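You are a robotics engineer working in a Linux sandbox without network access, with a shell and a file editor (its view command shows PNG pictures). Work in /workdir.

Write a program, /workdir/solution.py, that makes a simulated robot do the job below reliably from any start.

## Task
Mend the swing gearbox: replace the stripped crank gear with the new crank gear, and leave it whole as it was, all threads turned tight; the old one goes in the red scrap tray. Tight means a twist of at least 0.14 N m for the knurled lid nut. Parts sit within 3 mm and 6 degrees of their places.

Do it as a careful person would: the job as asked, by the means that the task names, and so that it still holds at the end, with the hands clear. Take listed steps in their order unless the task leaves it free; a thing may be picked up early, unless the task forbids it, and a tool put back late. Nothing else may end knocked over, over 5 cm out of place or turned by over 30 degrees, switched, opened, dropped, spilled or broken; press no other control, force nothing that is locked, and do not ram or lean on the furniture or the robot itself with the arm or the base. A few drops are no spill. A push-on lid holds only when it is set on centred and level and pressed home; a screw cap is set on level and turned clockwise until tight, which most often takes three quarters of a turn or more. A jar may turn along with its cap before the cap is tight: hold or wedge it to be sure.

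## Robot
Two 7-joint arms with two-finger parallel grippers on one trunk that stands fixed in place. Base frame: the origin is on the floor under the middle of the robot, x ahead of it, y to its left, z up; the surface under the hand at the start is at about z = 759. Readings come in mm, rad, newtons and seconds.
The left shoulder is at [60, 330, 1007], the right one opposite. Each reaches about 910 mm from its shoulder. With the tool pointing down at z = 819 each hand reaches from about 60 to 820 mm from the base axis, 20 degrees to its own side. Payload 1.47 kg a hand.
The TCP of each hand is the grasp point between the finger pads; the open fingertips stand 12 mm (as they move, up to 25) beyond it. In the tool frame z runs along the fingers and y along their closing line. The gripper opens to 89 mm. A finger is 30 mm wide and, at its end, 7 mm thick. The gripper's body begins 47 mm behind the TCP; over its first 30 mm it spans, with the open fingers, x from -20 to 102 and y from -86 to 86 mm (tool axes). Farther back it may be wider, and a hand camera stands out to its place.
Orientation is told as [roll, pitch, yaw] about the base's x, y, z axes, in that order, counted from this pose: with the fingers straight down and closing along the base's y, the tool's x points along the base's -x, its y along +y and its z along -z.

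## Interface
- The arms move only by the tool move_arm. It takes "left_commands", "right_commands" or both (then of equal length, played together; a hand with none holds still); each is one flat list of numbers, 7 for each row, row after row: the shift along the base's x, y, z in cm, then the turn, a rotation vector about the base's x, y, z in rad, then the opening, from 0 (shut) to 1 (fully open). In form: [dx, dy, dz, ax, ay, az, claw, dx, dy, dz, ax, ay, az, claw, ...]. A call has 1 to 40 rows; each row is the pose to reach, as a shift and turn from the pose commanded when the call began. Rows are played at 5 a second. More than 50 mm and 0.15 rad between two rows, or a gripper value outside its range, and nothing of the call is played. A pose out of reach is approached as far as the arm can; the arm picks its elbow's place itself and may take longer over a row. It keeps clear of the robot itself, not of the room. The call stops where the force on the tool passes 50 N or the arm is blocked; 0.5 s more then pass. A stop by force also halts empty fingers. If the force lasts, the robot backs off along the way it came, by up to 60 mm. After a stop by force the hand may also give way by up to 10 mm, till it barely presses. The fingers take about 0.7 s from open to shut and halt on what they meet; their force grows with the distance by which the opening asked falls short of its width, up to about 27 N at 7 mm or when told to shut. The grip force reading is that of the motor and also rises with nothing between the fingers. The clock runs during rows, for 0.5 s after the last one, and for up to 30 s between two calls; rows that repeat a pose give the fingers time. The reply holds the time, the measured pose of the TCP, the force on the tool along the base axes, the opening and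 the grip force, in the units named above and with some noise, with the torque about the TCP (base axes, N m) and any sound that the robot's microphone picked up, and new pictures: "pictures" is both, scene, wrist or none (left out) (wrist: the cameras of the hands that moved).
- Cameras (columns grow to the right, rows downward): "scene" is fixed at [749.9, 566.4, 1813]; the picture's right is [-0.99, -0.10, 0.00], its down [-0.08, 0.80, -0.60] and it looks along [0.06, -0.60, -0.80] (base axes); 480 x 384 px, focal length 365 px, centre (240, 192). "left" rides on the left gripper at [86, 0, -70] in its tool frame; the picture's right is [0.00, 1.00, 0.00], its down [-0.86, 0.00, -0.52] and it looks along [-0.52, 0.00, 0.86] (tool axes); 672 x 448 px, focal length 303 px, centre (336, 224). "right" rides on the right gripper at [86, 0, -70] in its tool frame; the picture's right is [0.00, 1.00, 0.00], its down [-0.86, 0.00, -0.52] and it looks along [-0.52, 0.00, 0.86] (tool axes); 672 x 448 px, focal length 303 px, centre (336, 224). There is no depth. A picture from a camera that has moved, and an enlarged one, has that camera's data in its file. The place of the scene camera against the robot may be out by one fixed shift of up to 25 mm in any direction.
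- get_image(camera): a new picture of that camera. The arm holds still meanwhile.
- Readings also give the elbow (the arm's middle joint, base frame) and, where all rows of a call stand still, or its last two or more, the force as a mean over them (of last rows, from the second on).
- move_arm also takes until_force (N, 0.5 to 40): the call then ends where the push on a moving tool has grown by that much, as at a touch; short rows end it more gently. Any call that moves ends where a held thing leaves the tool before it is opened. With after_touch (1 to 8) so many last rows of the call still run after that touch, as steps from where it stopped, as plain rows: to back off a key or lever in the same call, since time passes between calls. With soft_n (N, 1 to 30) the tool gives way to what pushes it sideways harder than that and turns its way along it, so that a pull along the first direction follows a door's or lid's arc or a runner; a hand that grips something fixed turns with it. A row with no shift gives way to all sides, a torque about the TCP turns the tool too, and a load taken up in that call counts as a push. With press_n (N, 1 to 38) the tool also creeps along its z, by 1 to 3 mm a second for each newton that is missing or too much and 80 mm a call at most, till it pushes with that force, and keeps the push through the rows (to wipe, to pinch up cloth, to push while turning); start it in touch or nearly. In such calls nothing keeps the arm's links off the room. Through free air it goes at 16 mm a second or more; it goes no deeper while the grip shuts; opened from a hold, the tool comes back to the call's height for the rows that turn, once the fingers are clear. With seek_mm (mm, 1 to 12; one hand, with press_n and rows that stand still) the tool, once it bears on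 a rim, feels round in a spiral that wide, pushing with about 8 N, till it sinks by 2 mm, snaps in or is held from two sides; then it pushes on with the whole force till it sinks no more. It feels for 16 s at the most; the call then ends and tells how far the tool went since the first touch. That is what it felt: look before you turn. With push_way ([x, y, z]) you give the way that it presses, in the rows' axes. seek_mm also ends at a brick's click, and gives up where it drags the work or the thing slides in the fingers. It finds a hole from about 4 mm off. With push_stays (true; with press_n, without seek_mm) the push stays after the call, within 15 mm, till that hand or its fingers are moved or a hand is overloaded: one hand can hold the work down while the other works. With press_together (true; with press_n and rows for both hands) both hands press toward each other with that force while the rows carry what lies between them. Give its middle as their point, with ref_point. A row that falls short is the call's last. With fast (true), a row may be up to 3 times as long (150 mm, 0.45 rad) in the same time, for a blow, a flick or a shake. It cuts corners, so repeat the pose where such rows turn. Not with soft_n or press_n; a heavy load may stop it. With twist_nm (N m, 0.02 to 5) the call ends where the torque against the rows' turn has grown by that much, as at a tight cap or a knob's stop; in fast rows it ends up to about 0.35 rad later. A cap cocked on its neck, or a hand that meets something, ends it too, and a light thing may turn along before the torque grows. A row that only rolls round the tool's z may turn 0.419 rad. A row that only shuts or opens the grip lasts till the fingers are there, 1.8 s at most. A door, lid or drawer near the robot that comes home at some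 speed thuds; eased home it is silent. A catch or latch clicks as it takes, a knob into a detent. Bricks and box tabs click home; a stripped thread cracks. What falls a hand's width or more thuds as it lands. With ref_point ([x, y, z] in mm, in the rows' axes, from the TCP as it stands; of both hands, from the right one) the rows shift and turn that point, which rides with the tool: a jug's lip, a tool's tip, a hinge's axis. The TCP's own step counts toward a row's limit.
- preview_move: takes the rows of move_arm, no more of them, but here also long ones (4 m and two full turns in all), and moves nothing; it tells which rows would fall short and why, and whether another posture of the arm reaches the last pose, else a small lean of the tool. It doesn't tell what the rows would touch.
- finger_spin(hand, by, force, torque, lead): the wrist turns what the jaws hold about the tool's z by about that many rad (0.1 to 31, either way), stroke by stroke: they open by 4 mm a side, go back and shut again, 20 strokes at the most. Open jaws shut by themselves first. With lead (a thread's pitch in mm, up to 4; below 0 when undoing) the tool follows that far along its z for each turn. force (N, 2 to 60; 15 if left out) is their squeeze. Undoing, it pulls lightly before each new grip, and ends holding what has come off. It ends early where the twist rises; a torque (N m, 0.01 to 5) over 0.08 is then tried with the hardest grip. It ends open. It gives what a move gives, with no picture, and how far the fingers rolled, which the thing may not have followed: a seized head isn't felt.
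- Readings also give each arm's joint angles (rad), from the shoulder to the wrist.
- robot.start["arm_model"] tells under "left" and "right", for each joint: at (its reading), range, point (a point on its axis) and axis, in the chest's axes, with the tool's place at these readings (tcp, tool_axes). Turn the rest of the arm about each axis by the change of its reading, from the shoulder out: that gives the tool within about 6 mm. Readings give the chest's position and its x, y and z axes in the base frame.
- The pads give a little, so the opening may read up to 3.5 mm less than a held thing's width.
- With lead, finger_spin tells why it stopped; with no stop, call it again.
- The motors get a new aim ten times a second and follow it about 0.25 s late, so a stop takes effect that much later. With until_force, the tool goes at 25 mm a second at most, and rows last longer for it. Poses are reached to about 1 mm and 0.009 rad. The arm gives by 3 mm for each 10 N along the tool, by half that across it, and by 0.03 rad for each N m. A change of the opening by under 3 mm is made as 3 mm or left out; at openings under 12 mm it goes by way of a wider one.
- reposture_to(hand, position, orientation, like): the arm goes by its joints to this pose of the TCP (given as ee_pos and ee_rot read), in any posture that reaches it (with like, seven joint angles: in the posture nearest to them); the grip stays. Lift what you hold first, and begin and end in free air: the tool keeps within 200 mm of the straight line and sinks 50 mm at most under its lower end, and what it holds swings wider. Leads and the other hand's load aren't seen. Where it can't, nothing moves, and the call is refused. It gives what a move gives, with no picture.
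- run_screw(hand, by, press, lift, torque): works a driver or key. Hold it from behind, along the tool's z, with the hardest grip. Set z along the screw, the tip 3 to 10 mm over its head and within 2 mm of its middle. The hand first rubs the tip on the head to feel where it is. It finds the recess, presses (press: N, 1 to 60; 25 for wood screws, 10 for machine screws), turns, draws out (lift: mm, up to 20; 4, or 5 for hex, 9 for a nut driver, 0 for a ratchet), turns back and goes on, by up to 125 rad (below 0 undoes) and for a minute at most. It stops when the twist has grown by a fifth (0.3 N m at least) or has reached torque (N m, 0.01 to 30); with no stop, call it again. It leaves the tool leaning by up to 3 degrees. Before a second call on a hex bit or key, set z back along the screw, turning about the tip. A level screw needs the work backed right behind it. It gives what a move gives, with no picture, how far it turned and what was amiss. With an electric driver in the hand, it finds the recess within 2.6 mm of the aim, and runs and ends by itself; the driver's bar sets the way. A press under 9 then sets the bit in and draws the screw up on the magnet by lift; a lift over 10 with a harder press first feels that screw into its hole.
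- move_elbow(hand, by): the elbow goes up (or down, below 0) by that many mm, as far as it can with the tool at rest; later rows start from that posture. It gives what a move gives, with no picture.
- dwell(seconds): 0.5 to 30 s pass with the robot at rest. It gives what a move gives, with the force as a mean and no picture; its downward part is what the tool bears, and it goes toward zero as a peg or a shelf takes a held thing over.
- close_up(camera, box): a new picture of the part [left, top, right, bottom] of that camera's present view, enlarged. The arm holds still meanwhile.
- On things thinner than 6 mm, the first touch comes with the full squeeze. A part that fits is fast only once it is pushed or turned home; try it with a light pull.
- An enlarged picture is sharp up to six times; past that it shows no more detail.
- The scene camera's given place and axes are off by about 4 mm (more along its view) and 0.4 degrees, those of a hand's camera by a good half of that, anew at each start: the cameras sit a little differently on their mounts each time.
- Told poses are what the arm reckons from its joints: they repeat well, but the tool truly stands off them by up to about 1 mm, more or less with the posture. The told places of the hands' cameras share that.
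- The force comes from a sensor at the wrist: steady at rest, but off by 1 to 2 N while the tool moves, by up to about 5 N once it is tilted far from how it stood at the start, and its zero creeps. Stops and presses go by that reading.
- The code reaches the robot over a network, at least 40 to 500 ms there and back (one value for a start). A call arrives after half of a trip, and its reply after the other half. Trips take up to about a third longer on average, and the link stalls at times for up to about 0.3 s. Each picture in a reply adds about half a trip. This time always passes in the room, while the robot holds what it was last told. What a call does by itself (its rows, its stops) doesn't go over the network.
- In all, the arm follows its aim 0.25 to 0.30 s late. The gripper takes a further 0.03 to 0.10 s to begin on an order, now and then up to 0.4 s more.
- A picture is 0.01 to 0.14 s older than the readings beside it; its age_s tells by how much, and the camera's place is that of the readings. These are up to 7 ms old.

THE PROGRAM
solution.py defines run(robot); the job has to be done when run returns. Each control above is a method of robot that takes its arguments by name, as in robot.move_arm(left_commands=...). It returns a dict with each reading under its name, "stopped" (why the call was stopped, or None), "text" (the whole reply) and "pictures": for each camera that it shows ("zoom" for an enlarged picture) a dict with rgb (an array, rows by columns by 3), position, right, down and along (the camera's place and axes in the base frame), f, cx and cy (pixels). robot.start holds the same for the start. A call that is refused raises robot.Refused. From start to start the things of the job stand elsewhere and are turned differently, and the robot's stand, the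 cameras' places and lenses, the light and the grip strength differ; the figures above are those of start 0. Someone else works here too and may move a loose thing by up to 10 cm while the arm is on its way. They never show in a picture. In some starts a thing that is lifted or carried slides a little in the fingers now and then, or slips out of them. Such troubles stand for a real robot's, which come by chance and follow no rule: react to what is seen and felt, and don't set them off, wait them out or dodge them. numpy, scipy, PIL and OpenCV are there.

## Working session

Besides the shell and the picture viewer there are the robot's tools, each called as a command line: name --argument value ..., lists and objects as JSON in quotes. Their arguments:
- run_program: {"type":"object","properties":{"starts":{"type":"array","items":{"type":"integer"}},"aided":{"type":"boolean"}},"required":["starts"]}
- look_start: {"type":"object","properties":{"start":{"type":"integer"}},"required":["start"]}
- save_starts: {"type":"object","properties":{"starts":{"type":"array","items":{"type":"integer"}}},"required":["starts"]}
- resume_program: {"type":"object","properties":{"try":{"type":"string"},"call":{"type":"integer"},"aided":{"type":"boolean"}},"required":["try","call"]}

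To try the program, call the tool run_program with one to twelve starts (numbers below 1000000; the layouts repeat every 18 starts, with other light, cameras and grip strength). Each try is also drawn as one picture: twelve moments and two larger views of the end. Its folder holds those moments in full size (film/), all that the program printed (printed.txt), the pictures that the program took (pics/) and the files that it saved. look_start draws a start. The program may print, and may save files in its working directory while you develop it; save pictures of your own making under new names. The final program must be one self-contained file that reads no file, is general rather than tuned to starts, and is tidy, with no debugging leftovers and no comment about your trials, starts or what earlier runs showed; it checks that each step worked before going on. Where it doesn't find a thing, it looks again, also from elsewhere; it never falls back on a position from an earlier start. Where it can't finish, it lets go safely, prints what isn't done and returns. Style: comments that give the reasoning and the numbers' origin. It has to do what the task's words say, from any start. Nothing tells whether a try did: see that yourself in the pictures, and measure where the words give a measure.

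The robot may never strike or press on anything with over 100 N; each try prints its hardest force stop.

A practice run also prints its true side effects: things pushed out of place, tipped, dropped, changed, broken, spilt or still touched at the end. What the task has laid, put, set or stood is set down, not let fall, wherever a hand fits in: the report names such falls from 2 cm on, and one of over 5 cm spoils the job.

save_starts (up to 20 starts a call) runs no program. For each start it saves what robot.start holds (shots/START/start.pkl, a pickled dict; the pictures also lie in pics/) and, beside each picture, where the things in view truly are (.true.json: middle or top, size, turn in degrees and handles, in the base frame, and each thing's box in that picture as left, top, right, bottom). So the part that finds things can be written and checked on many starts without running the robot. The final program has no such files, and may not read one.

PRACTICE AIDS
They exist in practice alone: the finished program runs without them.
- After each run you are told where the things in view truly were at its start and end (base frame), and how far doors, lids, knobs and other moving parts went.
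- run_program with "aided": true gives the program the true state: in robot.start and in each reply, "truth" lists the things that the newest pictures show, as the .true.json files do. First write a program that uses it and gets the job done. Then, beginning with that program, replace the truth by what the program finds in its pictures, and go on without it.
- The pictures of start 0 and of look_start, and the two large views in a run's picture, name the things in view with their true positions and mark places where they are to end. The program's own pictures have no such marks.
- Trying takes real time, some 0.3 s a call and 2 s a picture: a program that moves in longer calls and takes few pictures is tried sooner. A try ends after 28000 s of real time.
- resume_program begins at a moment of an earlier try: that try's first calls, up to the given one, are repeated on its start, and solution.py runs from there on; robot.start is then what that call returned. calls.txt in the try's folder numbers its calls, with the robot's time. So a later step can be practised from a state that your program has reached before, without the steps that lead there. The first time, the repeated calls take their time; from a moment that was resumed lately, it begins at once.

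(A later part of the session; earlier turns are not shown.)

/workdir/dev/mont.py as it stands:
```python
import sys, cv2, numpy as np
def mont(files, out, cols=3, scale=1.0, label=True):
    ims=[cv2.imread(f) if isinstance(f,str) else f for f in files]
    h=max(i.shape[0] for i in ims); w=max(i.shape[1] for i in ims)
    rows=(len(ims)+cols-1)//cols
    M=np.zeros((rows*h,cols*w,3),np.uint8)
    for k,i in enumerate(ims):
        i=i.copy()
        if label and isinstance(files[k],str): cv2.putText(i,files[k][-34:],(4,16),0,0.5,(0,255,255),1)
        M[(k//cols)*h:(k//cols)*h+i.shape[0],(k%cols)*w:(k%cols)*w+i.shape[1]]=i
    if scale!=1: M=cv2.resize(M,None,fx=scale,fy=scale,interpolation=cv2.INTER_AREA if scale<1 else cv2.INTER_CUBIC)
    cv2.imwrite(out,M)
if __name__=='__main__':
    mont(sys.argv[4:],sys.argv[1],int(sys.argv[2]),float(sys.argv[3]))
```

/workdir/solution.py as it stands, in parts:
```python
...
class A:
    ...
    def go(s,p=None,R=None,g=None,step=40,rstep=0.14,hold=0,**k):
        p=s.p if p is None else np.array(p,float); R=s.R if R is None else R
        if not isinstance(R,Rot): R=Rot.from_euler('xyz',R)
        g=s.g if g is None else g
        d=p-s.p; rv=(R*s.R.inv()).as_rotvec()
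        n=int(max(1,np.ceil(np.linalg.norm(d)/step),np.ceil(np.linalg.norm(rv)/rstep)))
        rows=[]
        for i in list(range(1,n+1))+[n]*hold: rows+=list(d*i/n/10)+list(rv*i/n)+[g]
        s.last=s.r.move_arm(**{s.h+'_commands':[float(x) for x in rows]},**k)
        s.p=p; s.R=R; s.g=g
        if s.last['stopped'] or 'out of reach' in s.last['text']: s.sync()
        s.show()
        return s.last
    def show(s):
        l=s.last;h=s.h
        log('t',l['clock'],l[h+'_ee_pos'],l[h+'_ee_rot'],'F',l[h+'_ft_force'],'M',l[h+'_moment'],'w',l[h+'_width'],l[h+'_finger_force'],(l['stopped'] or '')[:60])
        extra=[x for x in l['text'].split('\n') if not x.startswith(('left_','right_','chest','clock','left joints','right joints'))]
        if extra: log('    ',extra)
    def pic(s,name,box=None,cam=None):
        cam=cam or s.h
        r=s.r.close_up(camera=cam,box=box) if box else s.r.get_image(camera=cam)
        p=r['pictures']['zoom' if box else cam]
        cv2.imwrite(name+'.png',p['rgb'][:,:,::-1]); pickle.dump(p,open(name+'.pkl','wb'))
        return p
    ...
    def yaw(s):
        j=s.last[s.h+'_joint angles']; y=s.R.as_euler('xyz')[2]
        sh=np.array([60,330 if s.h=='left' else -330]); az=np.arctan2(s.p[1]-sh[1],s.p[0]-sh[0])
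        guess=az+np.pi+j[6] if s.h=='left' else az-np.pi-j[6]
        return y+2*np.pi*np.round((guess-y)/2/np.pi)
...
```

resume_program --try "019_start0" --call 187 --aided true

```text
start 0: the program ran to its end; ended at 475 s after 32 calls; force stops 0; side effects: none; picture: runs/020_start0/film.png
truly, at the start (base frame, mm): new crank gear middle [647.0, 138.0, 772.0], turned 40.0 degrees; gearbox lid middle [610.0, -42.0, 823.0], turned -90.0 degrees; knurled lid nut middle [610.0, -5.0, 841.0], turned -90.0 degrees; swing knob middle [608.0, -63.0, 847.0], turned -90.0 degrees; swing scrap top [505.0, 47.0, 763.0], turned -92.0 degrees; red scrap tray middle [505.0, 47.0, 771.0], turned -92.0 degrees
truly, at the end (base frame, mm): worm wheel middle [597.0, -78.0, 820.0], turned -60.0 degrees; gearbox lid middle [610.0, -42.0, 827.0], turned -90.0 degrees; knurled lid nut middle [610.0, -5.0, 842.0], turned 75.0 degrees; swing knob middle [681.0, 70.0, 773.0], turned -90.0 degrees; stripped crank gear middle [504.0, 47.0, 776.0], turned -90.0 degrees; swing scrap top [505.0, 47.0, 763.0], turned -92.0 degrees; red scrap tray middle [505.0, 47.0, 771.0], turned -92.0 degrees; bare end shield middle [980.0, -50.0, 771.0], turned -90.0 degrees; bare end shield middle [980.0, 60.0, 771.0], turned -70.0 degrees; new ball bearing middle [970.0, 150.0, 762.0], turned -90.0 degrees; new ball bearing middle [990.0, 185.0, 762.0], turned -90.0 degrees
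truly, parts that move: press ram slides from 0 (shut) to 44 (open) mm: -0 at the start, -0 to -0 on the way, -0 at the end
```

```bash
cd /workdir/runs/020*; pwd; cat log.txt | cut -c1-250 | sed 's/; the commanded.*//' | awk 'NR<7 || NR>12';  tail -1 calls.txt;  python3 ../../dev/mont.py ../../v/a.png 4 0.7 l?.png n?.png
```

```text
/workdir/runs/020_start0
t 376.0 [608.2, -62.9, 889.7] [0.0, 0.002, -1.571] F [0.7, 0.4, -0.1] M [-0.06, 0.09, 0.0] w 12.8 27.0 
t 377.5 [607.3, -62.6, 887.9] [0.0, 0.0, -1.569] F [0.6, 0.3, 0.8] M [-0.04, 0.08, 0.0] w 12.8 27.0 stopped in row 4 (left hand): the force on the tool changed 
     ["stopped in row 4 (left hand): the force on the tool changed by as much as was asked
t 382.7 [604.3, -67.6, 880.9] [0.0, -0.009, -1.572] F [0.1, -0.3, 1.0] M [-0.02, 0.09, 0.0] w 12.8 26.7 stopped in row 3 (left hand): it sank and bears again, or is
     ['the left tool went since the first touch: [-3.1, -4.7, -6.9]', 'stopped in row 3 (left hand): it sank and bears again, or is held from two sides
   T worm wheel [604.0, -70.0, 852.0] [30.0, 30.0, 26.0] -90.0 11 [836.0, 868.0]
t 394.1 [609.5, -42.1, 898.6] [0.002, 0.0, -1.571] F [1.1, 0.1, -0.8] M [-0.02, 0.15, 0.0] w 56.0 27.0 
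t 395.5 [610.1, -41.8, 866.0] [0.002, 0.0, -1.571] F [0.7, 0.3, -0.1] M [-0.05, 0.1, -0.01] w 56.0 27.1 
t 397.8 [610.3, -42.3, 856.0] [0.0, -0.002, -1.571] F [0.6, 0.1, 0.9] M [-0.12, 0.1, 0.0] w 56.0 26.4 stopped in row 8 (left hand): the force on the tool changed 
     ["stopped in row 8 (left hand): the force on the tool changed by as much as was asked
   T gearbox lid [610.0, -42.0, 835.0] [96.0, 56.0, 16.0] -90.0 0 [827.0, 843.0]
t 400.5 [610.8, -41.8, 849.5] [-0.01, -0.009, -1.574] F [0.3, 0.0, 0.8] M [-0.11, 0.1, 0.0] w 56.0 26.9 stopped in row 3 (left hand): it sank and bears again, or is
     ['the left tool went since the first touch: [0.6, 0.8, -5.3]', 'stopped in row 3 (left hand): it sank and bears again, or is held from two sides
   T gearbox lid [611.0, -42.0, 828.0] [96.0, 56.0, 16.0] -90.0 1 [819.0, 837.0]
t 402.1 [610.8, -41.8, 849.6] [-0.009, -0.009, -1.574] F [0.6, 0.4, 0.4] M [-0.06, 0.07, 0.0] w 71.3 0.0 
t 403.1 [609.9, -41.6, 899.5] [-0.002, 0.0, -1.574] F [0.5, 0.3, 0.1] M [-0.03, 0.06, -0.01] w 71.3 0.0 
t 404.7 [600.0, 100.1, 899.6] [0.0, 0.004, -1.573] F [0.7, 0.4, 0.3] M [-0.05, 0.1, -0.01] w 35.1 0.0 
t 406.1 [599.8, 100.1, 790.7] [0.0, 0.004, -1.573] F [0.6, 0.3, 0.5] M [-0.05, 0.08, 0.0] w 35.1 0.0 
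t 408.1 [599.8, 100.0, 790.9] [0.0, 0.004, -1.573] F [0.6, 0.2, 0.8] M [-0.05, 0.08, 0.0] w 21.2 27.2 
t 409.4 [599.6, 99.9, 899.6] [-0.002, 0.005, -1.573] F [0.9, 0.4, -0.1] M [-0.05, 0.12, -0.01] w 21.2 27.3 
t 410.8 [609.6, -5.3, 899.3] [-0.002, 0.004, -1.573] F [0.6, 0.7, 0.0] M [-0.11, 0.07, 0.0] w 21.2 27.2 
t 411.8 [610.3, -5.0, 877.9] [0.0, 0.004, -1.573] F [0.9, 0.5, -0.1] M [-0.07, 0.13, 0.0] w 21.2 26.5 
t 415.1 [609.8, -5.5, 866.4] [0.0, 0.004, -1.573] F [0.7, 0.0, 0.6] M [-0.01, 0.09, 0.0] w 21.2 26.7 stopped in row 12 (left hand): the force on the tool changed
     ["stopped in row 12 (left hand): the force on the tool changed by as much as was asked
   T knurled lid nut [610.0, -5.0, 844.0] [21.0, 21.0, 20.0] -90.0 0 [834.0, 854.0]
t 475.1 [609.6, -5.0, 864.9] [-0.004, -0.005, 2.302] F [0.5, 0.3, 0.5] M [-0.04, 0.06, 0.0] w 32.5 0.0 the twist at the wrist rose to the torque asked for
     ['fingers rolled: 15.568', 'strokes: 7', 'stopped: the twist at the wrist rose to the torque asked for']
the twist at the wrist rose to the torque asked for
   T knurled lid nut [610.0, -5.0, 842.0] [21.0, 21.0, 20.0] 75.0 0 [832.0, 852.0]
219 475.2 s close_up
```

View /workdir/v/a.png

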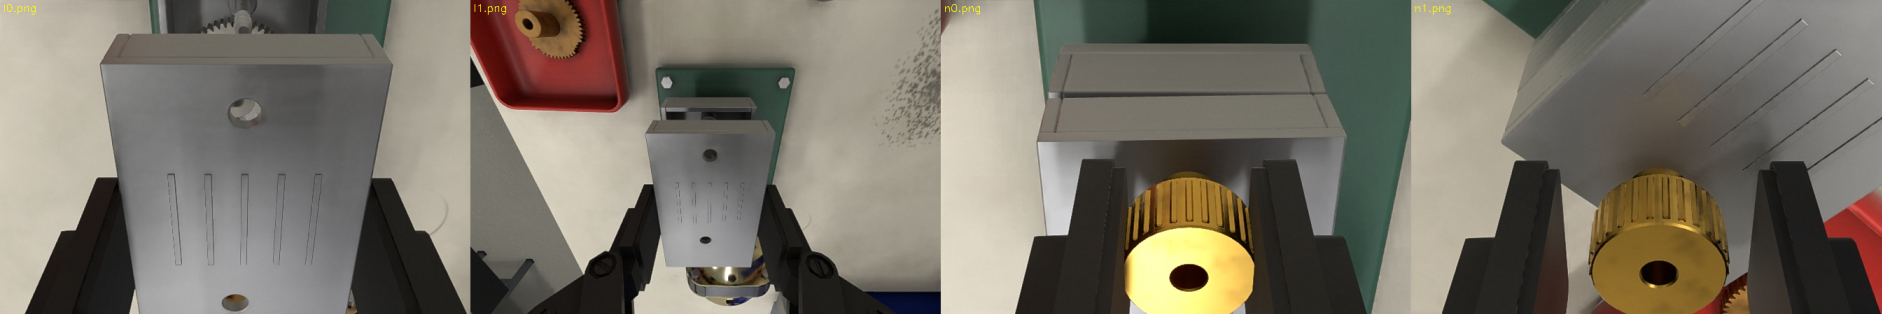

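```bash
cd /workdir; df -h . | tail -1; cat > dev/aided.py <<'E'
import numpy as np, cv2, pickle, time
from scipy.spatial.transform import Rotation as Rot
np.set_printoptions(suppress=True,precision=2,linewidth=200)
PI=np.pi
def log(*a):
    with open('log.txt','a') as f: print(*a,file=f)
class Lost(Exception): pass
class Arm:
    def __init__(s,robot,side):
        s.robot,s.side=robot,side; s.sign=1 if side=='left' else -1
        s.shoulder=np.array([60,330*s.sign]); s.take(robot.start); s.sync(); s.claw=1.0; s.held=None; s.n=0
    def take(s,r):
        s.r=r; s.pos=np.array(r[s.side+'_ee_pos']); s.rot=Rot.from_euler('xyz',r[s.side+'_ee_rot']); s.width=r[s.side+'_width']; s.force=np.array(r[s.side+'_ft_force'])
    def az(s,p): d=np.array(p[:2])-s.shoulder; return np.arctan2(d[1],d[0])
    def sync(s):
        s.aim=s.pos.copy(); s.aimR=s.rot
        y=s.rot.as_euler('xyz')[2]; g=s.az(s.pos)+s.sign*(PI+s.r[s.side+'_joint angles'][6])
        s.yaw=y+2*PI*np.round((g-y)/2/PI)
    def near_yaw(s,y,p): return y+2*PI*np.round((s.az(p)+s.sign*PI-y)/2/PI)
    def go(s,p=None,yaw=None,w=None,step=45,hold=0,**k):
        p=s.aim if p is None else np.array(p,float); yaw=s.yaw if yaw is None else yaw
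        if abs(yaw-s.yaw)>2.8:
            s.go((p+s.aim)/2,(yaw+s.yaw)/2,w,step); 
            return s.go(p,yaw,w,step,hold,**k)
        if w is not None: s.claw=min(1,w/88.7)
        R=Rot.from_euler('z',yaw); d=p-s.aim; rv=(R*s.aimR.inv()).as_rotvec()
        n=int(max(1,np.ceil(np.linalg.norm(d)/step),np.ceil(np.linalg.norm(rv)/0.145)))
        rows=[]
        for i in list(range(1,n+1))+[n]*hold: rows+=list(d*i/n/10)+list(rv*i/n)+[s.claw]
        s.take(s.robot.move_arm(**{s.side+'_commands':[float(x) for x in rows]},**k))
        s.aim,s.aimR,s.yaw=p,R,yaw
        if s.r['stopped'] or 'out of reach' in s.r['text'] or 'press_n' in k or 'soft_n' in k: s.sync()
        s.show(str(k or ''))
        if s.held and s.width<5: s.held=None; raise Lost()
    def show(s,tag=''):
        l=s.r;h=s.side
        extra=[x.split(';')[0][:110] for x in l['text'].split('\n') if not x.startswith(('left_','right_','chest','clock','left joints','right joints'))]
        log('t',l['clock'],h[0],s.pos,round(s.yaw,3),l[h+'_ee_rot'][:2],'F',s.force,'w',s.width,tag,extra or '')
    def fine(s,p):
        s.go(p,hold=1)
        e=np.array(p)-s.pos
        if np.abs(e).max()>0.6: s.go(s.aim+0.7*e,hold=1)
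    def pic(s,tag,P=None,zoom=4):
        if P is None:
            r=s.robot.get_image(camera=s.side); p=r['pictures'][s.side]
        else:
            T=s.rot.as_matrix()@np.diag([-1.,1,-1]); c=s.pos+T@[86,0,-70]; d=T.T@(np.array(P)-c)
            z=d@[-.5165,0,.8563]; u=336+303.2*d[1]/z; v=224+303.2*(d@[-.8563,0,-.5165])/z
            a,b=336/zoom,224/zoom; u=np.clip(u,a,672-a); v=np.clip(v,b,448-b)
            r=s.robot.close_up(camera=s.side,box=[int(u-a),int(v-b),int(u-a)+int(2*a),int(v-b)+int(2*b)]); p=r['pictures']['zoom']
        s.take(r); TR.update({o['name']:o for o in r.get('truth') or []})
        q=dict(p); q['png']=cv2.imencode('.jpg',q.pop('rgb')[:,:,::-1],[1,97])[1]
        PICS.append(dict(tag=tag,side=s.side,pic=q,pos=s.pos,rot=r[s.side+'_ee_rot'],width=s.width,truth=r.get('truth'),clock=r['clock']))
        return p
    def spin(s,**k):
        s.take(s.robot.finger_spin(hand=s.side,**k)); s.sync(); s.show('spin'); s.claw=0 if s.width<23 else s.width/88.7
TR={}; PICS=[]
NAMES=dict(knob='swing knob',nut='knurled lid nut',lid='gearbox lid',wheel='worm wheel',old='stripped crank gear',new='new crank gear')
GRIP=dict(knob=(35,40),nut=(32,36),lid=(26,72),wheel=(42.5,28),old=(38,28),new=(38,28))
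H=dict(knob=28,nut=20,lid=16,wheel=26,old=26,new=26)
SEAT=dict(knob=(21,-2,74),nut=(-37,0,72),lid=(0,0,56),wheel=(21,-2,40),old=(-6,-2,40),new=(-6,-2,40))
TIP=dict(knob=87,nut=81,lid=75,wheel=87,new=61)
def foot(n):
    o=TR[NAMES[n]]; return np.array([*o['centre'][:2],o['centre'][2]-H[n]/2])
def run(robot):
    try: job(robot)
    finally: pickle.dump(PICS,open('pics.pkl','wb'))
def job(robot):
    TR.update({o['name']:o for o in robot.start['truth']})
    arms=[Arm(robot,'left'),Arm(robot,'right')]
    G=foot('lid')-[0,0,56]; gam=np.radians(TR['gearbox lid']['yaw']); z0=G[2]
    W=lambda q: G+Rot.from_euler('z',gam).apply(q)
    tray=np.array(TR['swing scrap']['top'])
    pts=[W(SEAT['knob']),W(SEAT['nut']),foot('new'),tray]
    a=min(arms,key=lambda a:max(np.linalg.norm(p[:2]-a.shoulder) for p in pts)); b=[x for x in arms if x is not a][0]
    b.go([250,b.sign*420,1100],b.yaw,hold=1)
    psi=a.near_yaw(gam,G); Z=z0+140
    for dy in (-90,90):
        d=np.array([np.cos(a.az(G)),np.sin(a.az(G)),0]); n=np.array([-d[1],d[0],0])
        a.go(G-d*130+n*dy+[0,0,270],a.az(G)+a.sign*0.5,hold=2); a.pic('survey')
    for k in (2,1,0):
        a.go(W([-10,0,150]),psi-a.sign*k*PI/2,hold=2); a.pic('calib',W([0,0,72]),2)
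    taken=[(foot('new')[:2],25),(tray[:2],72)]+[(W([u,10,0])[:2],62) for u in (-20,20,60,100)]
    def spot(r):
        best=None
        for u in range(-200,60,10):
            for v in range(-110,200,10):
                p=W([u,v,0])
                if np.linalg.norm(p[:2]-a.shoulder)>690 or any(np.linalg.norm(p[:2]-c)<r+q+28 for c,q in taken): continue
                if abs(v)<125 and u>-110: continue
                c=np.hypot(u,v)
                if best is None or c<best[0]: best=(c,p)
        taken.append((best[1][:2],r)); return best[1]
    def inhand(n,tag):
        a.pic(tag+'_'+n,a.pos-[0,0,GRIP[n][0]-H[n]/2],1.7 if n=='lid' else 4)
        o=TR[NAMES[n]]; off=foot(n)-a.pos
        log('INHAND',n,tag,Rot.from_euler('z',-a.yaw).apply(off+[0,0,GRIP[n][0]]),'tilt',o['tilt'])
        return off
    def pick(n,f):
        for i in range(3):
            a.go([a.aim[0],a.aim[1],Z]); a.go([f[0],f[1],Z],psi,w=88.7,hold=1)
            a.go([f[0],f[1],min(Z,f[2]+GRIP[n][0]+55)],hold=1); a.pic('look_'+n,f+[0,0,H[n]/2],2 if n=='lid' else 4)
            g=foot(n)
            if np.linalg.norm(g-f)<6: break
            log('MOVED',n,f,g); f=g
        f=foot(n)
        if TR[NAMES[n]]['tilt']>4: log('TIPPED',TR[NAMES[n]]); raise SystemExit
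        a.go(f+[0,0,GRIP[n][0]+35],w=GRIP[n][1],hold=2); a.fine(f+[0,0,GRIP[n][0]])
        if n=='nut' and f[2]>z0+50:
            for i in range(4):
                a.spin(by=-30,lead=-0.8,force=30)
                if a.r['stopped']: break
        else: a.go(w=0,hold=4)
        a.held=n; inhand(n,'grip')
        if f[2]>z0+30: a.go(a.aim+[0,0,TIP.get(n,61)+8+z0-f[2]],step=6)
        a.go([a.aim[0],a.aim[1],Z]); 
    def put(n,p):
        a.go([p[0],p[1],Z],psi,hold=1); off=inhand(n,'carry')
        a.go(p-off+[0,0,12]); a.go(a.aim-[0,0,18],step=2,until_force=3); inhand(n,'down')
        a.held=None; a.go(w=GRIP[n][1],hold=2); a.go([a.aim[0],a.aim[1],Z])
    def fit(n):
        s=W(SEAT[n]); a.go([s[0],s[1],Z],psi,hold=1); off=inhand(n,'carry')
        a.fine(np.array([s[0],s[1],z0+TIP[n]+4])-off); off=inhand(n,'over')
        a.fine(np.array([s[0],s[1],z0+TIP[n]+4])-off)
        a.go(a.aim-[0,0,TIP[n]+4+z0-s[2]+3],step=2,until_force=3)
        if n!='nut' or a.pos[2]+off[2]>s[2]+5: a.go(hold=2,press_n=15 if n=='knob' else 6,seek_mm=3)
        if n=='nut':
            a.held=None
            for i in range(4):
                a.spin(by=30,lead=0.8,force=25,torque=0.22)
                if a.r['stopped']: break
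        inhand(n,'seated'); log('SEAT',n,foot(n)-s)
        a.held=None; a.go(w=GRIP[n][1],hold=2); a.go([a.aim[0],a.aim[1],Z]); a.go(yaw=psi,w=88.7,hold=2); a.pic('check_'+n,s+[0,0,H[n]/2],2 if n=='lid' else 4)
    def retry(n,f,then):
        for i in range(3):
            try: pick(n,f); then(); return
            except Lost:
                log('LOST',n,a.pos); a.go(a.aim+[0,0,40],w=88.7,hold=3); a.pic('lost_'+n); log('  NOW',TR[NAMES[n]]); f=foot(n)
    lidspot=spot(45); park={}
    for n in ('knob','nut','lid','wheel','old'):
        park[n]=tray if n=='old' else lidspot if n=='lid' else spot(15)
        if n=='old':
            a.go([tray[0],tray[1],Z+40],w=88.7,hold=1); a.pic('tray'); t=np.array(TR['swing scrap']['top'])
            if np.linalg.norm(t-tray)>3: log('MOVED tray',tray,t)
            park[n]=t
        retry(n,W(SEAT[n]),lambda:put(n,park[n]))
    park['new']=foot('new')
    a.go(W([-60,0,250]),w=88.7,hold=2); a.pic('wide')
    for n in ('new','wheel','lid','nut','knob'): retry(n,park[n],lambda:fit(n))
    log('DONE')
E
cp dev/aided.py solution.py
```

```text
/dev/vda        252G  1.6G   80G   2% /
```

run_program --starts '[0,2,4,5]' --aided true

```text
start 0: the program crashed; ended at 4 s after 3 calls; force stops 0; side effects: none; picture: runs/021_start0/film.png
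truly, at the start (base frame, mm): new crank gear middle [647.0, 138.0, 772.0], turned 40.0 degrees; gearbox lid middle [610.0, -42.0, 823.0], turned -90.0 degrees; knurled lid nut middle [610.0, -5.0, 841.0], turned -90.0 degrees; swing knob middle [608.0, -63.0, 847.0], turned -90.0 degrees; swing scrap top [505.0, 47.0, 763.0], turned -92.0 degrees; red scrap tray middle [505.0, 47.0, 771.0], turned -92.0 degrees
truly, at the end (base frame, mm): new crank gear middle [647.0, 138.0, 772.0], turned 40.0 degrees; gearbox lid middle [610.0, -42.0, 823.0], turned -90.0 degrees; knurled lid nut middle [610.0, -5.0, 841.0], turned -90.0 degrees; swing knob middle [608.0, -63.0, 847.0], turned -90.0 degrees; swing scrap top [505.0, 47.0, 763.0], turned -92.0 degrees; red scrap tray middle [505.0, 47.0, 771.0], turned -92.0 degrees
Traceback (most recent call last):
  File "solution.py", line 66, in run
    try: job(robot)
         ~~~^^^^^^^
  File "solution.py", line 80, in job
    a.go(G-d*130+n*dy+[0,0,270],a.az(G)+a.sign*0.5,hold=2); a.pic('survey')
                                                            ~~~~~^^^^^^^^^^
  File "solution.py", line 51, in pic
    s.take(r); TR.update({o['name']:o for o in r.get('truth') or []})
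    ~~~~~~^^^
  File "solution.py", line 13, in take
    s.r=r; s.pos=np.array(r[s.side+'_ee_pos']); s.rot=Rot.from_euler('xyz',r[s.side+'_ee_rot']); s.width=r[s.side+'_width']; s.force=np.array(r[s.side+'_ft_force'])
                          ~^^^^^^^^^^^^^^^^^^
KeyError: 'left_ee_pos'

start 2: the program crashed; ended at 4 s after 3 calls; force stops 0; side effects: none; picture: runs/021_start2/film.png
truly, at the start (base frame, mm): new crank gear middle [439.0, -19.0, 772.0], turned 96.0 degrees; gearbox lid middle [510.0, -42.0, 823.0], turned -90.0 degrees; knurled lid nut middle [510.0, -5.0, 841.0], turned -90.0 degrees; swing knob middle [508.0, -63.0, 847.0], turned -90.0 degrees; swing scrap top [484.0, 135.0, 763.0], turned -69.0 degrees; red scrap tray middle [484.0, 135.0, 771.0], turned -69.0 degrees
truly, at the end (base frame, mm): new crank gear middle [439.0, -19.0, 772.0], turned 96.0 degrees; gearbox lid middle [510.0, -42.0, 823.0], turned -90.0 degrees; knurled lid nut middle [510.0, -5.0, 841.0], turned -90.0 degrees; swing knob middle [508.0, -63.0, 847.0], turned -90.0 degrees; swing scrap top [484.0, 135.0, 763.0], turned -69.0 degrees; red scrap tray middle [484.0, 135.0, 771.0], turned -69.0 degrees
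Traceback (most recent call last):
  File "solution.py", line 66, in run
    try: job(robot)
         ~~~^^^^^^^
  File "solution.py", line 80, in job
    a.go(G-d*130+n*dy+[0,0,270],a.az(G)+a.sign*0.5,hold=2); a.pic('survey')
                                                            ~~~~~^^^^^^^^^^
  File "solution.py", line 51, in pic
    s.take(r); TR.update({o['name']:o for o in r.get('truth') or []})
    ~~~~~~^^^
  File "solution.py", line 13, in take
    s.r=r; s.pos=np.array(r[s.side+'_ee_pos']); s.rot=Rot.from_euler('xyz',r[s.side+'_ee_rot']); s.width=r[s.side+'_width']; s.force=np.array(r[s.side+'_ft_force'])
                          ~^^^^^^^^^^^^^^^^^^
KeyError: 'left_ee_pos'

start 4: the program crashed; ended at 5 s after 3 calls; force stops 0; side effects: none; picture: runs/021_start4/film.png
truly, at the start (base frame, mm): new crank gear middle [519.0, -99.0, 772.0], turned -85.0 degrees; gearbox lid middle [610.0, -142.0, 823.0], turned -90.0 degrees; knurled lid nut middle [610.0, -105.0, 841.0], turned -90.0 degrees; swing knob middle [608.0, -163.0, 847.0], turned -90.0 degrees; swing scrap top [572.0, 39.0, 763.0], turned 8.0 degrees; red scrap tray middle [572.0, 39.0, 771.0], turned 8.0 degrees
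truly, at the end (base frame, mm): new crank gear middle [519.0, -99.0, 772.0], turned -85.0 degrees; gearbox lid middle [610.0, -142.0, 823.0], turned -90.0 degrees; knurled lid nut middle [610.0, -105.0, 841.0], turned -90.0 degrees; swing knob middle [608.0, -163.0, 847.0], turned -90.0 degrees; swing scrap top [572.0, 39.0, 763.0], turned 8.0 degrees; red scrap tray middle [572.0, 39.0, 771.0], turned 8.0 degrees
Traceback (most recent call last):
  File "solution.py", line 66, in run
    try: job(robot)
         ~~~^^^^^^^
  File "solution.py", line 80, in job
    a.go(G-d*130+n*dy+[0,0,270],a.az(G)+a.sign*0.5,hold=2); a.pic('survey')
                                                            ~~~~~^^^^^^^^^^
  File "solution.py", line 51, in pic
    s.take(r); TR.update({o['name']:o for o in r.get('truth') or []})
    ~~~~~~^^^
  File "solution.py", line 13, in take
    s.r=r; s.pos=np.array(r[s.side+'_ee_pos']); s.rot=Rot.from_euler('xyz',r[s.side+'_ee_rot']); s.width=r[s.side+'_width']; s.force=np.array(r[s.side+'_ft_force'])
                          ~^^^^^^^^^^^^^^^^^^
KeyError: 'right_ee_pos'

start 5: the program crashed; ended at 14 s after 4 calls; force stops 0; side effects: none; picture: runs/021_start5/film.png
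truly, at the start (base frame, mm): new crank gear middle [468.0, 399.0, 772.0], turned 22.0 degrees; gearbox lid middle [567.0, 437.0, 823.0], turned -45.0 degrees; knurled lid nut middle [541.0, 463.0, 841.0], turned -45.0 degrees; swing knob middle [581.0, 421.0, 847.0], turned -45.0 degrees; swing scrap top [428.0, 561.0, 763.0], turned 173.0 degrees; red scrap tray middle [428.0, 561.0, 771.0], turned 173.0 degrees
truly, at the end (base frame, mm): new crank gear middle [468.0, 399.0, 772.0], turned 22.0 degrees; gearbox lid middle [567.0, 437.0, 823.0], turned -45.0 degrees; knurled lid nut middle [541.0, 463.0, 841.0], turned -45.0 degrees; swing knob middle [581.0, 421.0, 847.0], turned -45.0 degrees; swing scrap top [428.0, 561.0, 763.0], turned 173.0 degrees; red scrap tray middle [428.0, 561.0, 771.0], turned 173.0 degrees
Traceback (most recent call last):
  File "solution.py", line 66, in run
    try: job(robot)
         ~~~^^^^^^^
  File "solution.py", line 80, in job
    a.go(G-d*130+n*dy+[0,0,270],a.az(G)+a.sign*0.5,hold=2); a.pic('survey')
                                                            ~~~~~^^^^^^^^^^
  File "solution.py", line 51, in pic
    s.take(r); TR.update({o['name']:o for o in r.get('truth') or []})
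    ~~~~~~^^^
  File "solution.py", line 13, in take
    s.r=r; s.pos=np.array(r[s.side+'_ee_pos']); s.rot=Rot.from_euler('xyz',r[s.side+'_ee_rot']); s.width=r[s.side+'_width']; s.force=np.array(r[s.side+'_ft_force'])
                          ~^^^^^^^^^^^^^^^^^^
KeyError: 'left_ee_pos'
```

```bash
cd /workdir; for d in $(ls -d runs/02[1-9]*); do echo == $d; grep -E "^(INHAND|SEAT|LOST|MOVED|TIPPED|  NOW|DONE)" $d/log.txt | awk '!/INHAND/ || !/tilt 0/ || /[ \[-][2-9]\./' | cut -c1-200; done
```

```text
== runs/021_start0
== runs/021_start2
== runs/021_start4
== runs/021_start5
```

```bash
cd /workdir; cat runs/021_start5/log.txt runs/021_start4/log.txt| cut -c1-250; sed -i "s/        s.take(r); TR.update/        TR.update/; s/rot=r\[s.side+'_ee_rot'\]/rot=s.r[s.side+'_ee_rot']/; s/clock=r\['clock'\]/clock=s.r['clock']/" dev/aided.py; cp dev/aided.py solution.py
```

```text
t 3.2 r [ 250.  -419.6 1099.6] 0.0 [0.0, 0.0] F [-0.3  0.  -0.1] w 88.8  
t 8.0 l [ 441.1  381.8 1047.3] 3.496 [0.001, -0.003] F [-0.2  0.1  0.2] w 88.8  
t 13.1 l [ 458.8  322.1 1029.4] 0.708 [0.002, -0.005] F [-0.1  0.1  0.2] w 88.8  
t 2.6 l [ 250.   419.9 1099.1] -0.002 [-0.002, 0.0] F [ 0.1 -0.1  0. ] w 88.8  
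t 4.5 r [ 516.4 -269.1 1029.4] -0.171 [0.003, 0.002] F [0.2 0.2 0.1] w 88.8  
```

run_program --starts '[0,2,4,5]' --aided true

```text
start 0: the program crashed; ended at 16 s after 11 calls; force stops 0; side effects: none; picture: runs/022_start0/film.png
truly, at the start (base frame, mm): new crank gear middle [647.0, 138.0, 772.0], turned 40.0 degrees; gearbox lid middle [610.0, -42.0, 823.0], turned -90.0 degrees; knurled lid nut middle [610.0, -5.0, 841.0], turned -90.0 degrees; swing knob middle [608.0, -63.0, 847.0], turned -90.0 degrees; swing scrap top [505.0, 47.0, 763.0], turned -92.0 degrees; red scrap tray middle [505.0, 47.0, 771.0], turned -92.0 degrees
truly, at the end (base frame, mm): new crank gear middle [647.0, 138.0, 772.0], turned 40.0 degrees; gearbox lid middle [610.0, -42.0, 823.0], turned -90.0 degrees; knurled lid nut middle [610.0, -5.0, 841.0], turned -90.0 degrees; swing knob middle [608.0, -63.0, 847.0], turned -90.0 degrees; swing scrap top [505.0, 47.0, 763.0], turned -92.0 degrees; red scrap tray middle [505.0, 47.0, 771.0], turned -92.0 degrees; bare end shield middle [980.0, -50.0, 771.0], turned -90.0 degrees; bare end shield middle [980.0, 60.0, 771.0], turned -70.0 degrees; new ball bearing middle [970.0, 150.0, 762.0], turned -90.0 degrees; press ram middle [1015.0, -215.0, 923.0], slid to -0.0 (shut 0.0, open 44.0)
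truly, parts that move: press ram slides from 0 (shut) to 44 (open) mm: -0 at the start, -0 to -0 on the way, -0 at the end
Traceback (most recent call last):
  File "solution.py", line 66, in run
    try: job(robot)
         ~~~^^^^^^^
  File "solution.py", line 139, in job
    lidspot=spot(45); park={}
  File "solution.py", line 93, in spot
    taken.append((best[1][:2],r)); return best[1]
                  ~~~~^^^
TypeError: 'NoneType' object is not subscriptable

start 2: the program ran to its end; ended at 486 s after 220 calls; force stops 0; side effects: none; picture: runs/022_start2/film.png
truly, at the start (base frame, mm): new crank gear middle [439.0, -19.0, 772.0], turned 96.0 degrees; gearbox lid middle [510.0, -42.0, 823.0], turned -90.0 degrees; knurled lid nut middle [510.0, -5.0, 841.0], turned -90.0 degrees; swing knob middle [508.0, -63.0, 847.0], turned -90.0 degrees; swing scrap top [484.0, 135.0, 763.0], turned -69.0 degrees; red scrap tray middle [484.0, 135.0, 771.0], turned -69.0 degrees
truly, at the end (base frame, mm): new crank gear middle [508.0, -36.0, 812.0], turned 93.0 degrees; worm wheel middle [508.0, -63.0, 812.0], turned -89.0 degrees; gearbox lid middle [510.0, -41.0, 823.0], turned -89.0 degrees; knurled lid nut middle [510.0, -5.0, 841.0], turned -119.0 degrees; swing knob middle [508.0, -63.0, 847.0], turned -90.0 degrees; stripped crank gear middle [484.0, 136.0, 776.0], turned -90.0 degrees; swing scrap top [484.0, 135.0, 763.0], turned -69.0 degrees; red scrap tray middle [484.0, 135.0, 771.0], turned -69.0 degrees; bare end shield middle [880.0, -50.0, 771.0], turned -90.0 degrees; bare end shield middle [880.0, 60.0, 771.0], turned -70.0 degrees; press ram middle [915.0, -215.0, 923.0], slid to -0.0 (shut 0.0, open 44.0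); new ball bearing middle [870.0, 150.0, 762.0], turned -90.0 degrees
truly, parts that move: press ram slides from 0 (shut) to 44 (open) mm: -0 at the start, -0 to -0 on the way, -0 at the end; press lever turns from 0 (shut) to 115 (open) degrees: -0 at the start, -0 to -0 on the way, -0 at the end

start 4: the program crashed; ended at 16 s after 11 calls; force stops 0; side effects: none; picture: runs/022_start4/film.png
truly, at the start (base frame, mm): new crank gear middle [519.0, -99.0, 772.0], turned -85.0 degrees; gearbox lid middle [610.0, -142.0, 823.0], turned -90.0 degrees; knurled lid nut middle [610.0, -105.0, 841.0], turned -90.0 degrees; swing knob middle [608.0, -163.0, 847.0], turned -90.0 degrees; swing scrap top [572.0, 39.0, 763.0], turned 8.0 degrees; red scrap tray middle [572.0, 39.0, 771.0], turned 8.0 degrees
truly, at the end (base frame, mm): new crank gear middle [519.0, -99.0, 772.0], turned -85.0 degrees; gearbox lid middle [610.0, -142.0, 823.0], turned -90.0 degrees; knurled lid nut middle [610.0, -105.0, 841.0], turned -90.0 degrees; swing knob middle [608.0, -163.0, 847.0], turned -90.0 degrees; swing scrap top [572.0, 39.0, 763.0], turned 8.0 degrees; red scrap tray middle [572.0, 39.0, 771.0], turned 8.0 degrees; bare end shield middle [980.0, -150.0, 771.0], turned -90.0 degrees; bare end shield middle [980.0, -40.0, 771.0], turned -70.0 degrees; new ball bearing middle [970.0, 50.0, 762.0], turned -90.0 degrees; press ram middle [1015.0, -315.0, 923.0], slid to -0.0 (shut 0.0, open 44.0)
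truly, parts that move: press ram slides from 0 (shut) to 44 (open) mm: -0 at the start, -0 to -0 on the way, -0 at the end
Traceback (most recent call last):
  File "solution.py", line 66, in run
    try: job(robot)
         ~~~^^^^^^^
  File "solution.py", line 139, in job
    lidspot=spot(45); park={}
  File "solution.py", line 93, in spot
    taken.append((best[1][:2],r)); return best[1]
                  ~~~~^^^
TypeError: 'NoneType' object is not subscriptable

start 5: the program ran to its end; ended at 528 s after 218 calls; force stops 0; side effects: none; picture: runs/022_start5/film.png
truly, at the start (base frame, mm): new crank gear middle [468.0, 399.0, 772.0], turned 22.0 degrees; gearbox lid middle [567.0, 437.0, 823.0], turned -45.0 degrees; knurled lid nut middle [541.0, 463.0, 841.0], turned -45.0 degrees; swing knob middle [581.0, 421.0, 847.0], turned -45.0 degrees; swing scrap top [428.0, 561.0, 763.0], turned 173.0 degrees; red scrap tray middle [428.0, 561.0, 771.0], turned 173.0 degrees
truly, at the end (base frame, mm): new crank gear middle [562.0, 440.0, 812.0], turned 22.0 degrees; worm wheel middle [581.0, 421.0, 812.0], turned -45.0 degrees; gearbox lid middle [568.0, 437.0, 823.0], turned -44.0 degrees; knurled lid nut middle [541.0, 463.0, 841.0], turned -73.0 degrees; swing knob middle [581.0, 421.0, 847.0], turned -45.0 degrees; stripped crank gear middle [428.0, 561.0, 776.0], turned -45.0 degrees; swing scrap top [428.0, 561.0, 763.0], turned 173.0 degrees; red scrap tray middle [428.0, 561.0, 771.0], turned 173.0 degrees; bare end shield middle [834.0, 693.0, 771.0], turned -45.0 degrees; bare end shield middle [757.0, 771.0, 771.0], turned -25.0 degrees; press ram middle [976.0, 601.0, 923.0], slid to -0.0 (shut 0.0, open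 44.0); new ball bearing middle [686.0, 827.0, 762.0], turned -45.0 degrees
truly, parts that move: press ram slides from 0 (shut) to 44 (open) mm: -0 at the start, -0 to -0 on the way, -0 at the end; press lever turns from 0 (shut) to 115 (open) degrees: -0 at the start, -0 to -0 on the way, -0 at the end
```

```bash
cd /workdir; for d in $(ls -d runs/022*); do echo == $d; grep -E "^(INHAND|SEAT|LOST|MOVED|TIPPED|  NOW|DONE)" $d/log.txt | awk '!/INHAND/ || !/tilt 0/ || /[ \[-][2-9]\./' | cut -c1-200; done
```

```text
== runs/022_start0
== runs/022_start2
INHAND nut grip [ 0.95  0.57 -3.  ] tilt 1
INHAND nut carry [-0.1  0.7 -2.1] tilt 1
INHAND nut down [-0.9  1.1 -2.6] tilt 1
INHAND wheel grip [-0.8  0.5 -0.3] tilt 1
INHAND old grip [-0.9  0.5  0.1] tilt 1
SEAT new [0. 0. 0.]
INHAND wheel seated [0.9 1.5 0.6] tilt 1
SEAT wheel [0. 0. 0.]
SEAT lid [0. 1. 0.]
INHAND nut grip [0.1 0.7 2.3] tilt 1
INHAND nut carry [0.3 0.6 2. ] tilt 1
INHAND nut over [1.3 1.2 3. ] tilt 1
INHAND nut seated [-0.27 -0.88  4.2 ] tilt 0
SEAT nut [0. 0. 0.]
INHAND knob seated [ 1.2  1.7 -1.1] tilt 1
SEAT knob [0. 0. 0.]
DONE
== runs/022_start4
== runs/022_start5
INHAND nut grip [-0.21  0.08  0.  ] tilt 1
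INHAND nut carry [-0.28 -0.    0.6 ] tilt 1
INHAND nut down [0.28 0.28 0.3 ] tilt 1
INHAND wheel grip [-0.14  0.42  0.4 ] tilt 1
INHAND wheel carry [-0.14  0.28  3.5 ] tilt 0
INHAND wheel down [-0.78  0.35  3.1 ] tilt 0
SEAT new [0.66 0.17 0.  ]
INHAND wheel seated [-0.28  0.71 -0.3 ] tilt 1
SEAT wheel [-0.44  0.26  0.  ]
SEAT lid [0. 0. 0.]
INHAND nut grip [-0.85  0.57  1.5 ] tilt 1
INHAND nut carry [-0.35  0.49  2.1 ] tilt 1
INHAND nut over [-0.57  0.57  1.3 ] tilt 1
INHAND nut seated [ 0.36 -0.22  2.3 ] tilt 0
SEAT nut [ 0.16 -0.16  0.  ]
INHAND knob seated [-0.7   0.99 -0.2 ] tilt 1
SEAT knob [-0.44  0.26  0.  ]
DONE
```

```bash
cd /workdir; grep -B7 -A1 "INHAND wheel carry" runs/022_start5/log.txt | head -12 | cut -c1-170; echo; grep -B5 -A3 "INHAND nut grip" runs/022_start2/log.txt | cut -c1-210;  echo; grep -B2 -A6 "INHAND knob over" runs/022_start2/log.txt | cut -c1-290; grep -A6 "INHAND nut over" runs/022_start2/log.txt | cut -c1-290; cat > dev/ds.py <<'E'
import pickle, cv2, numpy as np, glob
def load(d):
    P=pickle.load(open(d+'/pics.pkl','rb'))
    for p in P:
        p['pic']['rgb']=cv2.imdecode(p['pic'].pop('png'),1)[:,:,::-1].copy()
    return P
E
python3 - <<'E'
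import sys; sys.path.insert(0,'dev')
from ds import *; from mont import mont
P=load('runs/022_start2')
ims=[]
for p in P:
    i=p['pic']['rgb'][:,:,::-1].copy(); cv2.putText(i,p['tag'],(5,30),0,1.1,(0,255,255),2); ims.append(i)
print(len(ims))
mont([i for i,p in zip(ims,P) if p['tag'].split('_')[0] in ('survey','calib','look','over','check','wide','tray')],'v/a.png',6,0.5)
E
```

```text
t 213.1 l [580.  421.1 840.8] 5.498 [-0.004, 0.0] F [-0.5  0.3  0.4] w 27.6  
t 214.3 l [581.3 421.1 841.2] 5.498 [-0.004, 0.0] F [-0.8 -0.1  0.7] w 27.6  
t 216.3 l [580.8 420.6 841.1] 5.498 [-0.005, 0.0] F [-2.6 -2.   0.9] w 12.9  
INHAND wheel grip [-0.14  0.42  0.4 ] tilt 1
t 219.4 l [580.9 421.2 896.6] 5.498 [-0.004, 0.0] F [-0.9 -0.4  0.6] w 12.9  
t 220.4 l [580.8 421.1 898.3] 5.498 [-0.004, 0.0] F [-0.8 -0.2  0.6] w 12.9  
t 222.3 l [601.9 599.7 898. ] 5.498 [0.005, 0.002] F [-0.9 -0.1  0.6] w 12.9  
INHAND wheel carry [-0.14  0.28  3.5 ] tilt 0
t 224.6 l [602.5 598.8 810.2] 5.498 [0.005, 0.002] F [-1.  -0.1  0.6] w 12.9  
--
t 295.9 l [602.6 599.5 855.7] 5.498 [-0.002, -0.002] F [-0.5 -0.1  1. ] w 88.8  
t 297.6 l [601.8 599.4 836. ] 5.498 [-0.004, -0.002] F [-0.8  0.2  0.8] w 28.3  

t 40.6 l [509.4  -4.9 897.7] 4.712 [0.002, 0.0] F [0.1 0.4 0.2] w 36.0  
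t 41.6 l [509.4  -4.2 862.5] 4.712 [0.0, 0.002] F [-0.1  0.   0.1] w 36.0  
t 42.6 l [509.7  -5.2 863.7] 4.712 [0.001, 0.0] F [ 0.   0.3 -0.2] w 36.0  
t 115.5 l [509.3  -5.2 866.9] 5.705 [0.009, -0.009] F [-0.1  0.2 -0.2] w 32.4 spin ['fingers rolled: -16.755', 'strokes: 6']
t 158.7 l [508.9  -4.9 874. ] 5.655 [0.014, -0.01] F [-0.1  0.1 -0.5] w 21.2 spin ['fingers rolled: -9.425', 'strokes: 4', 'stopped: it has come off its thread and is still held']
INHAND nut grip [ 0.95  0.57 -3.  ] tilt 1
t 160.1 l [508.9  -4.2 890.6] 5.655 [-0.002, -0.004] F [ 0.   0.  -0.6] w 21.2  
t 160.9 l [509.2  -4.6 899.1] 5.655 [-0.002, -0.004] F [-0.4  0.1 -0.2] w 21.2  
t 163.1 l [650.3 108.9 899.1] 4.712 [0.002, -0.005] F [-0.2  0.6 -0.3] w 21.2  
--
t 339.8 l [648.7 109.5 839.4] 4.712 [0.002, 0.003] F [-0.1  0.3 -0.2] w 88.8  
t 341.1 l [650.4 110.6 819.4] 4.712 [-0.003, -0.001] F [-0.2  0.4  0. ] w 36.0  
t 342.1 l [650.2 110.8 784.2] 4.712 [-0.003, -0.001] F [ 0.6 -0.5  0.5] w 36.0  
t 343.1 l [651.4 109.  789. ] 4.712 [-0.003, -0.001] F [-0.1  0.3  0. ] w 36.0  
t 345.1 l [651.3 109.1 788.7] 4.712 [-0.003, -0.001] F [-0.1  0.3  0.1] w 21.2  
INHAND nut grip [0.1 0.7 2.3] tilt 1
t 346.6 l [650.7 109.3 892.2] 4.712 [-0.003, -0.001] F [-0.3 -0.3  0. ] w 21.2  
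t 348.4 l [508.4  -3.7 892. ] 4.712 [-0.003, -0.001] F [ 0.1  0.1 -0.3] w 21.2  
INHAND nut carry [0.3 0.6 2. ] tilt 1

t 471.4 l [506.6 -62.7 885.6] 4.712 [-0.002, 0.0] F [-0.2  0.3  0.2] w 22.0  
t 472.4 l [506.7 -62.6 885.6] 4.712 [-0.002, 0.0] F [0.  0.3 0.1] w 22.0  
INHAND knob over [ 0.4  0.3 -0.6] tilt 0
t 473.5 l [508.1 -62.7 885.5] 4.712 [-0.002, 0.0] F [0.1 0.2 0.2] w 22.0  
t 475.1 l [507.4 -62.5 879.2] 4.714 [-0.002, 0.0] F [-0.2  0.   0.3] w 22.0 {'until_force': 3} ['stopped in row 5 (left hand): the force on the tool changed by as much as was asked']
t 482.2 l [506.3 -61.8 869.1] 4.712 [0.023, -0.021] F [ 0.6 -0.6 -0.5] w 22.0 {'press_n': 15, 'seek_mm': 3} ['the left tool went since the first touch: [-1.0, 0.7, -1.3]', 'heard: snap', 'stopped in row 3 (left hand): it sank and bears again, or is held from two sides']
INHAND knob seated [ 1.2  1.7 -1.1] tilt 1
SEAT knob [0. 0. 0.]
t 483.6 l [506.4 -61.9 868.8] 4.712 [0.001, -0.002] F [0.  0.2 0.3] w 40.0  
INHAND nut over [1.3 1.2 3. ] tilt 1
t 351.7 l [508.3  -2.9 868. ] 4.712 [-0.002, -0.002] F [ 0.5 -1.1  2.5] w 21.2  
t 352.8 l [508.3  -2.8 869.3] 4.712 [-0.003, -0.001] F [ 0.   0.  -0.5] w 21.2  
t 354.4 l [509.2  -4.  863. ] 4.717 [0.0, -0.002] F [ 3.  -2.7 -1.7] w 21.2 {'until_force': 3} ['stopped in row 5 (left hand): the force on the tool changed by as much as was asked']
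t 417.7 l [509.   -5.2 859.5] -0.691 [0.007, 0.007] F [0.  0.2 0.1] w 32.4 spin ['fingers rolled: 21.118', 'strokes: 7']
t 451.2 l [509.1  -5.2 858.8] 2.086 [-0.002, -0.012] F [0.  0.2 0.2] w 32.4 spin ['fingers rolled: 4.241', 'strokes: 4', 'stopped: the twist at the wrist rose to the torque asked for']
INHAND nut seated [-0.27 -0.88  4.2 ] tilt 0
57
```

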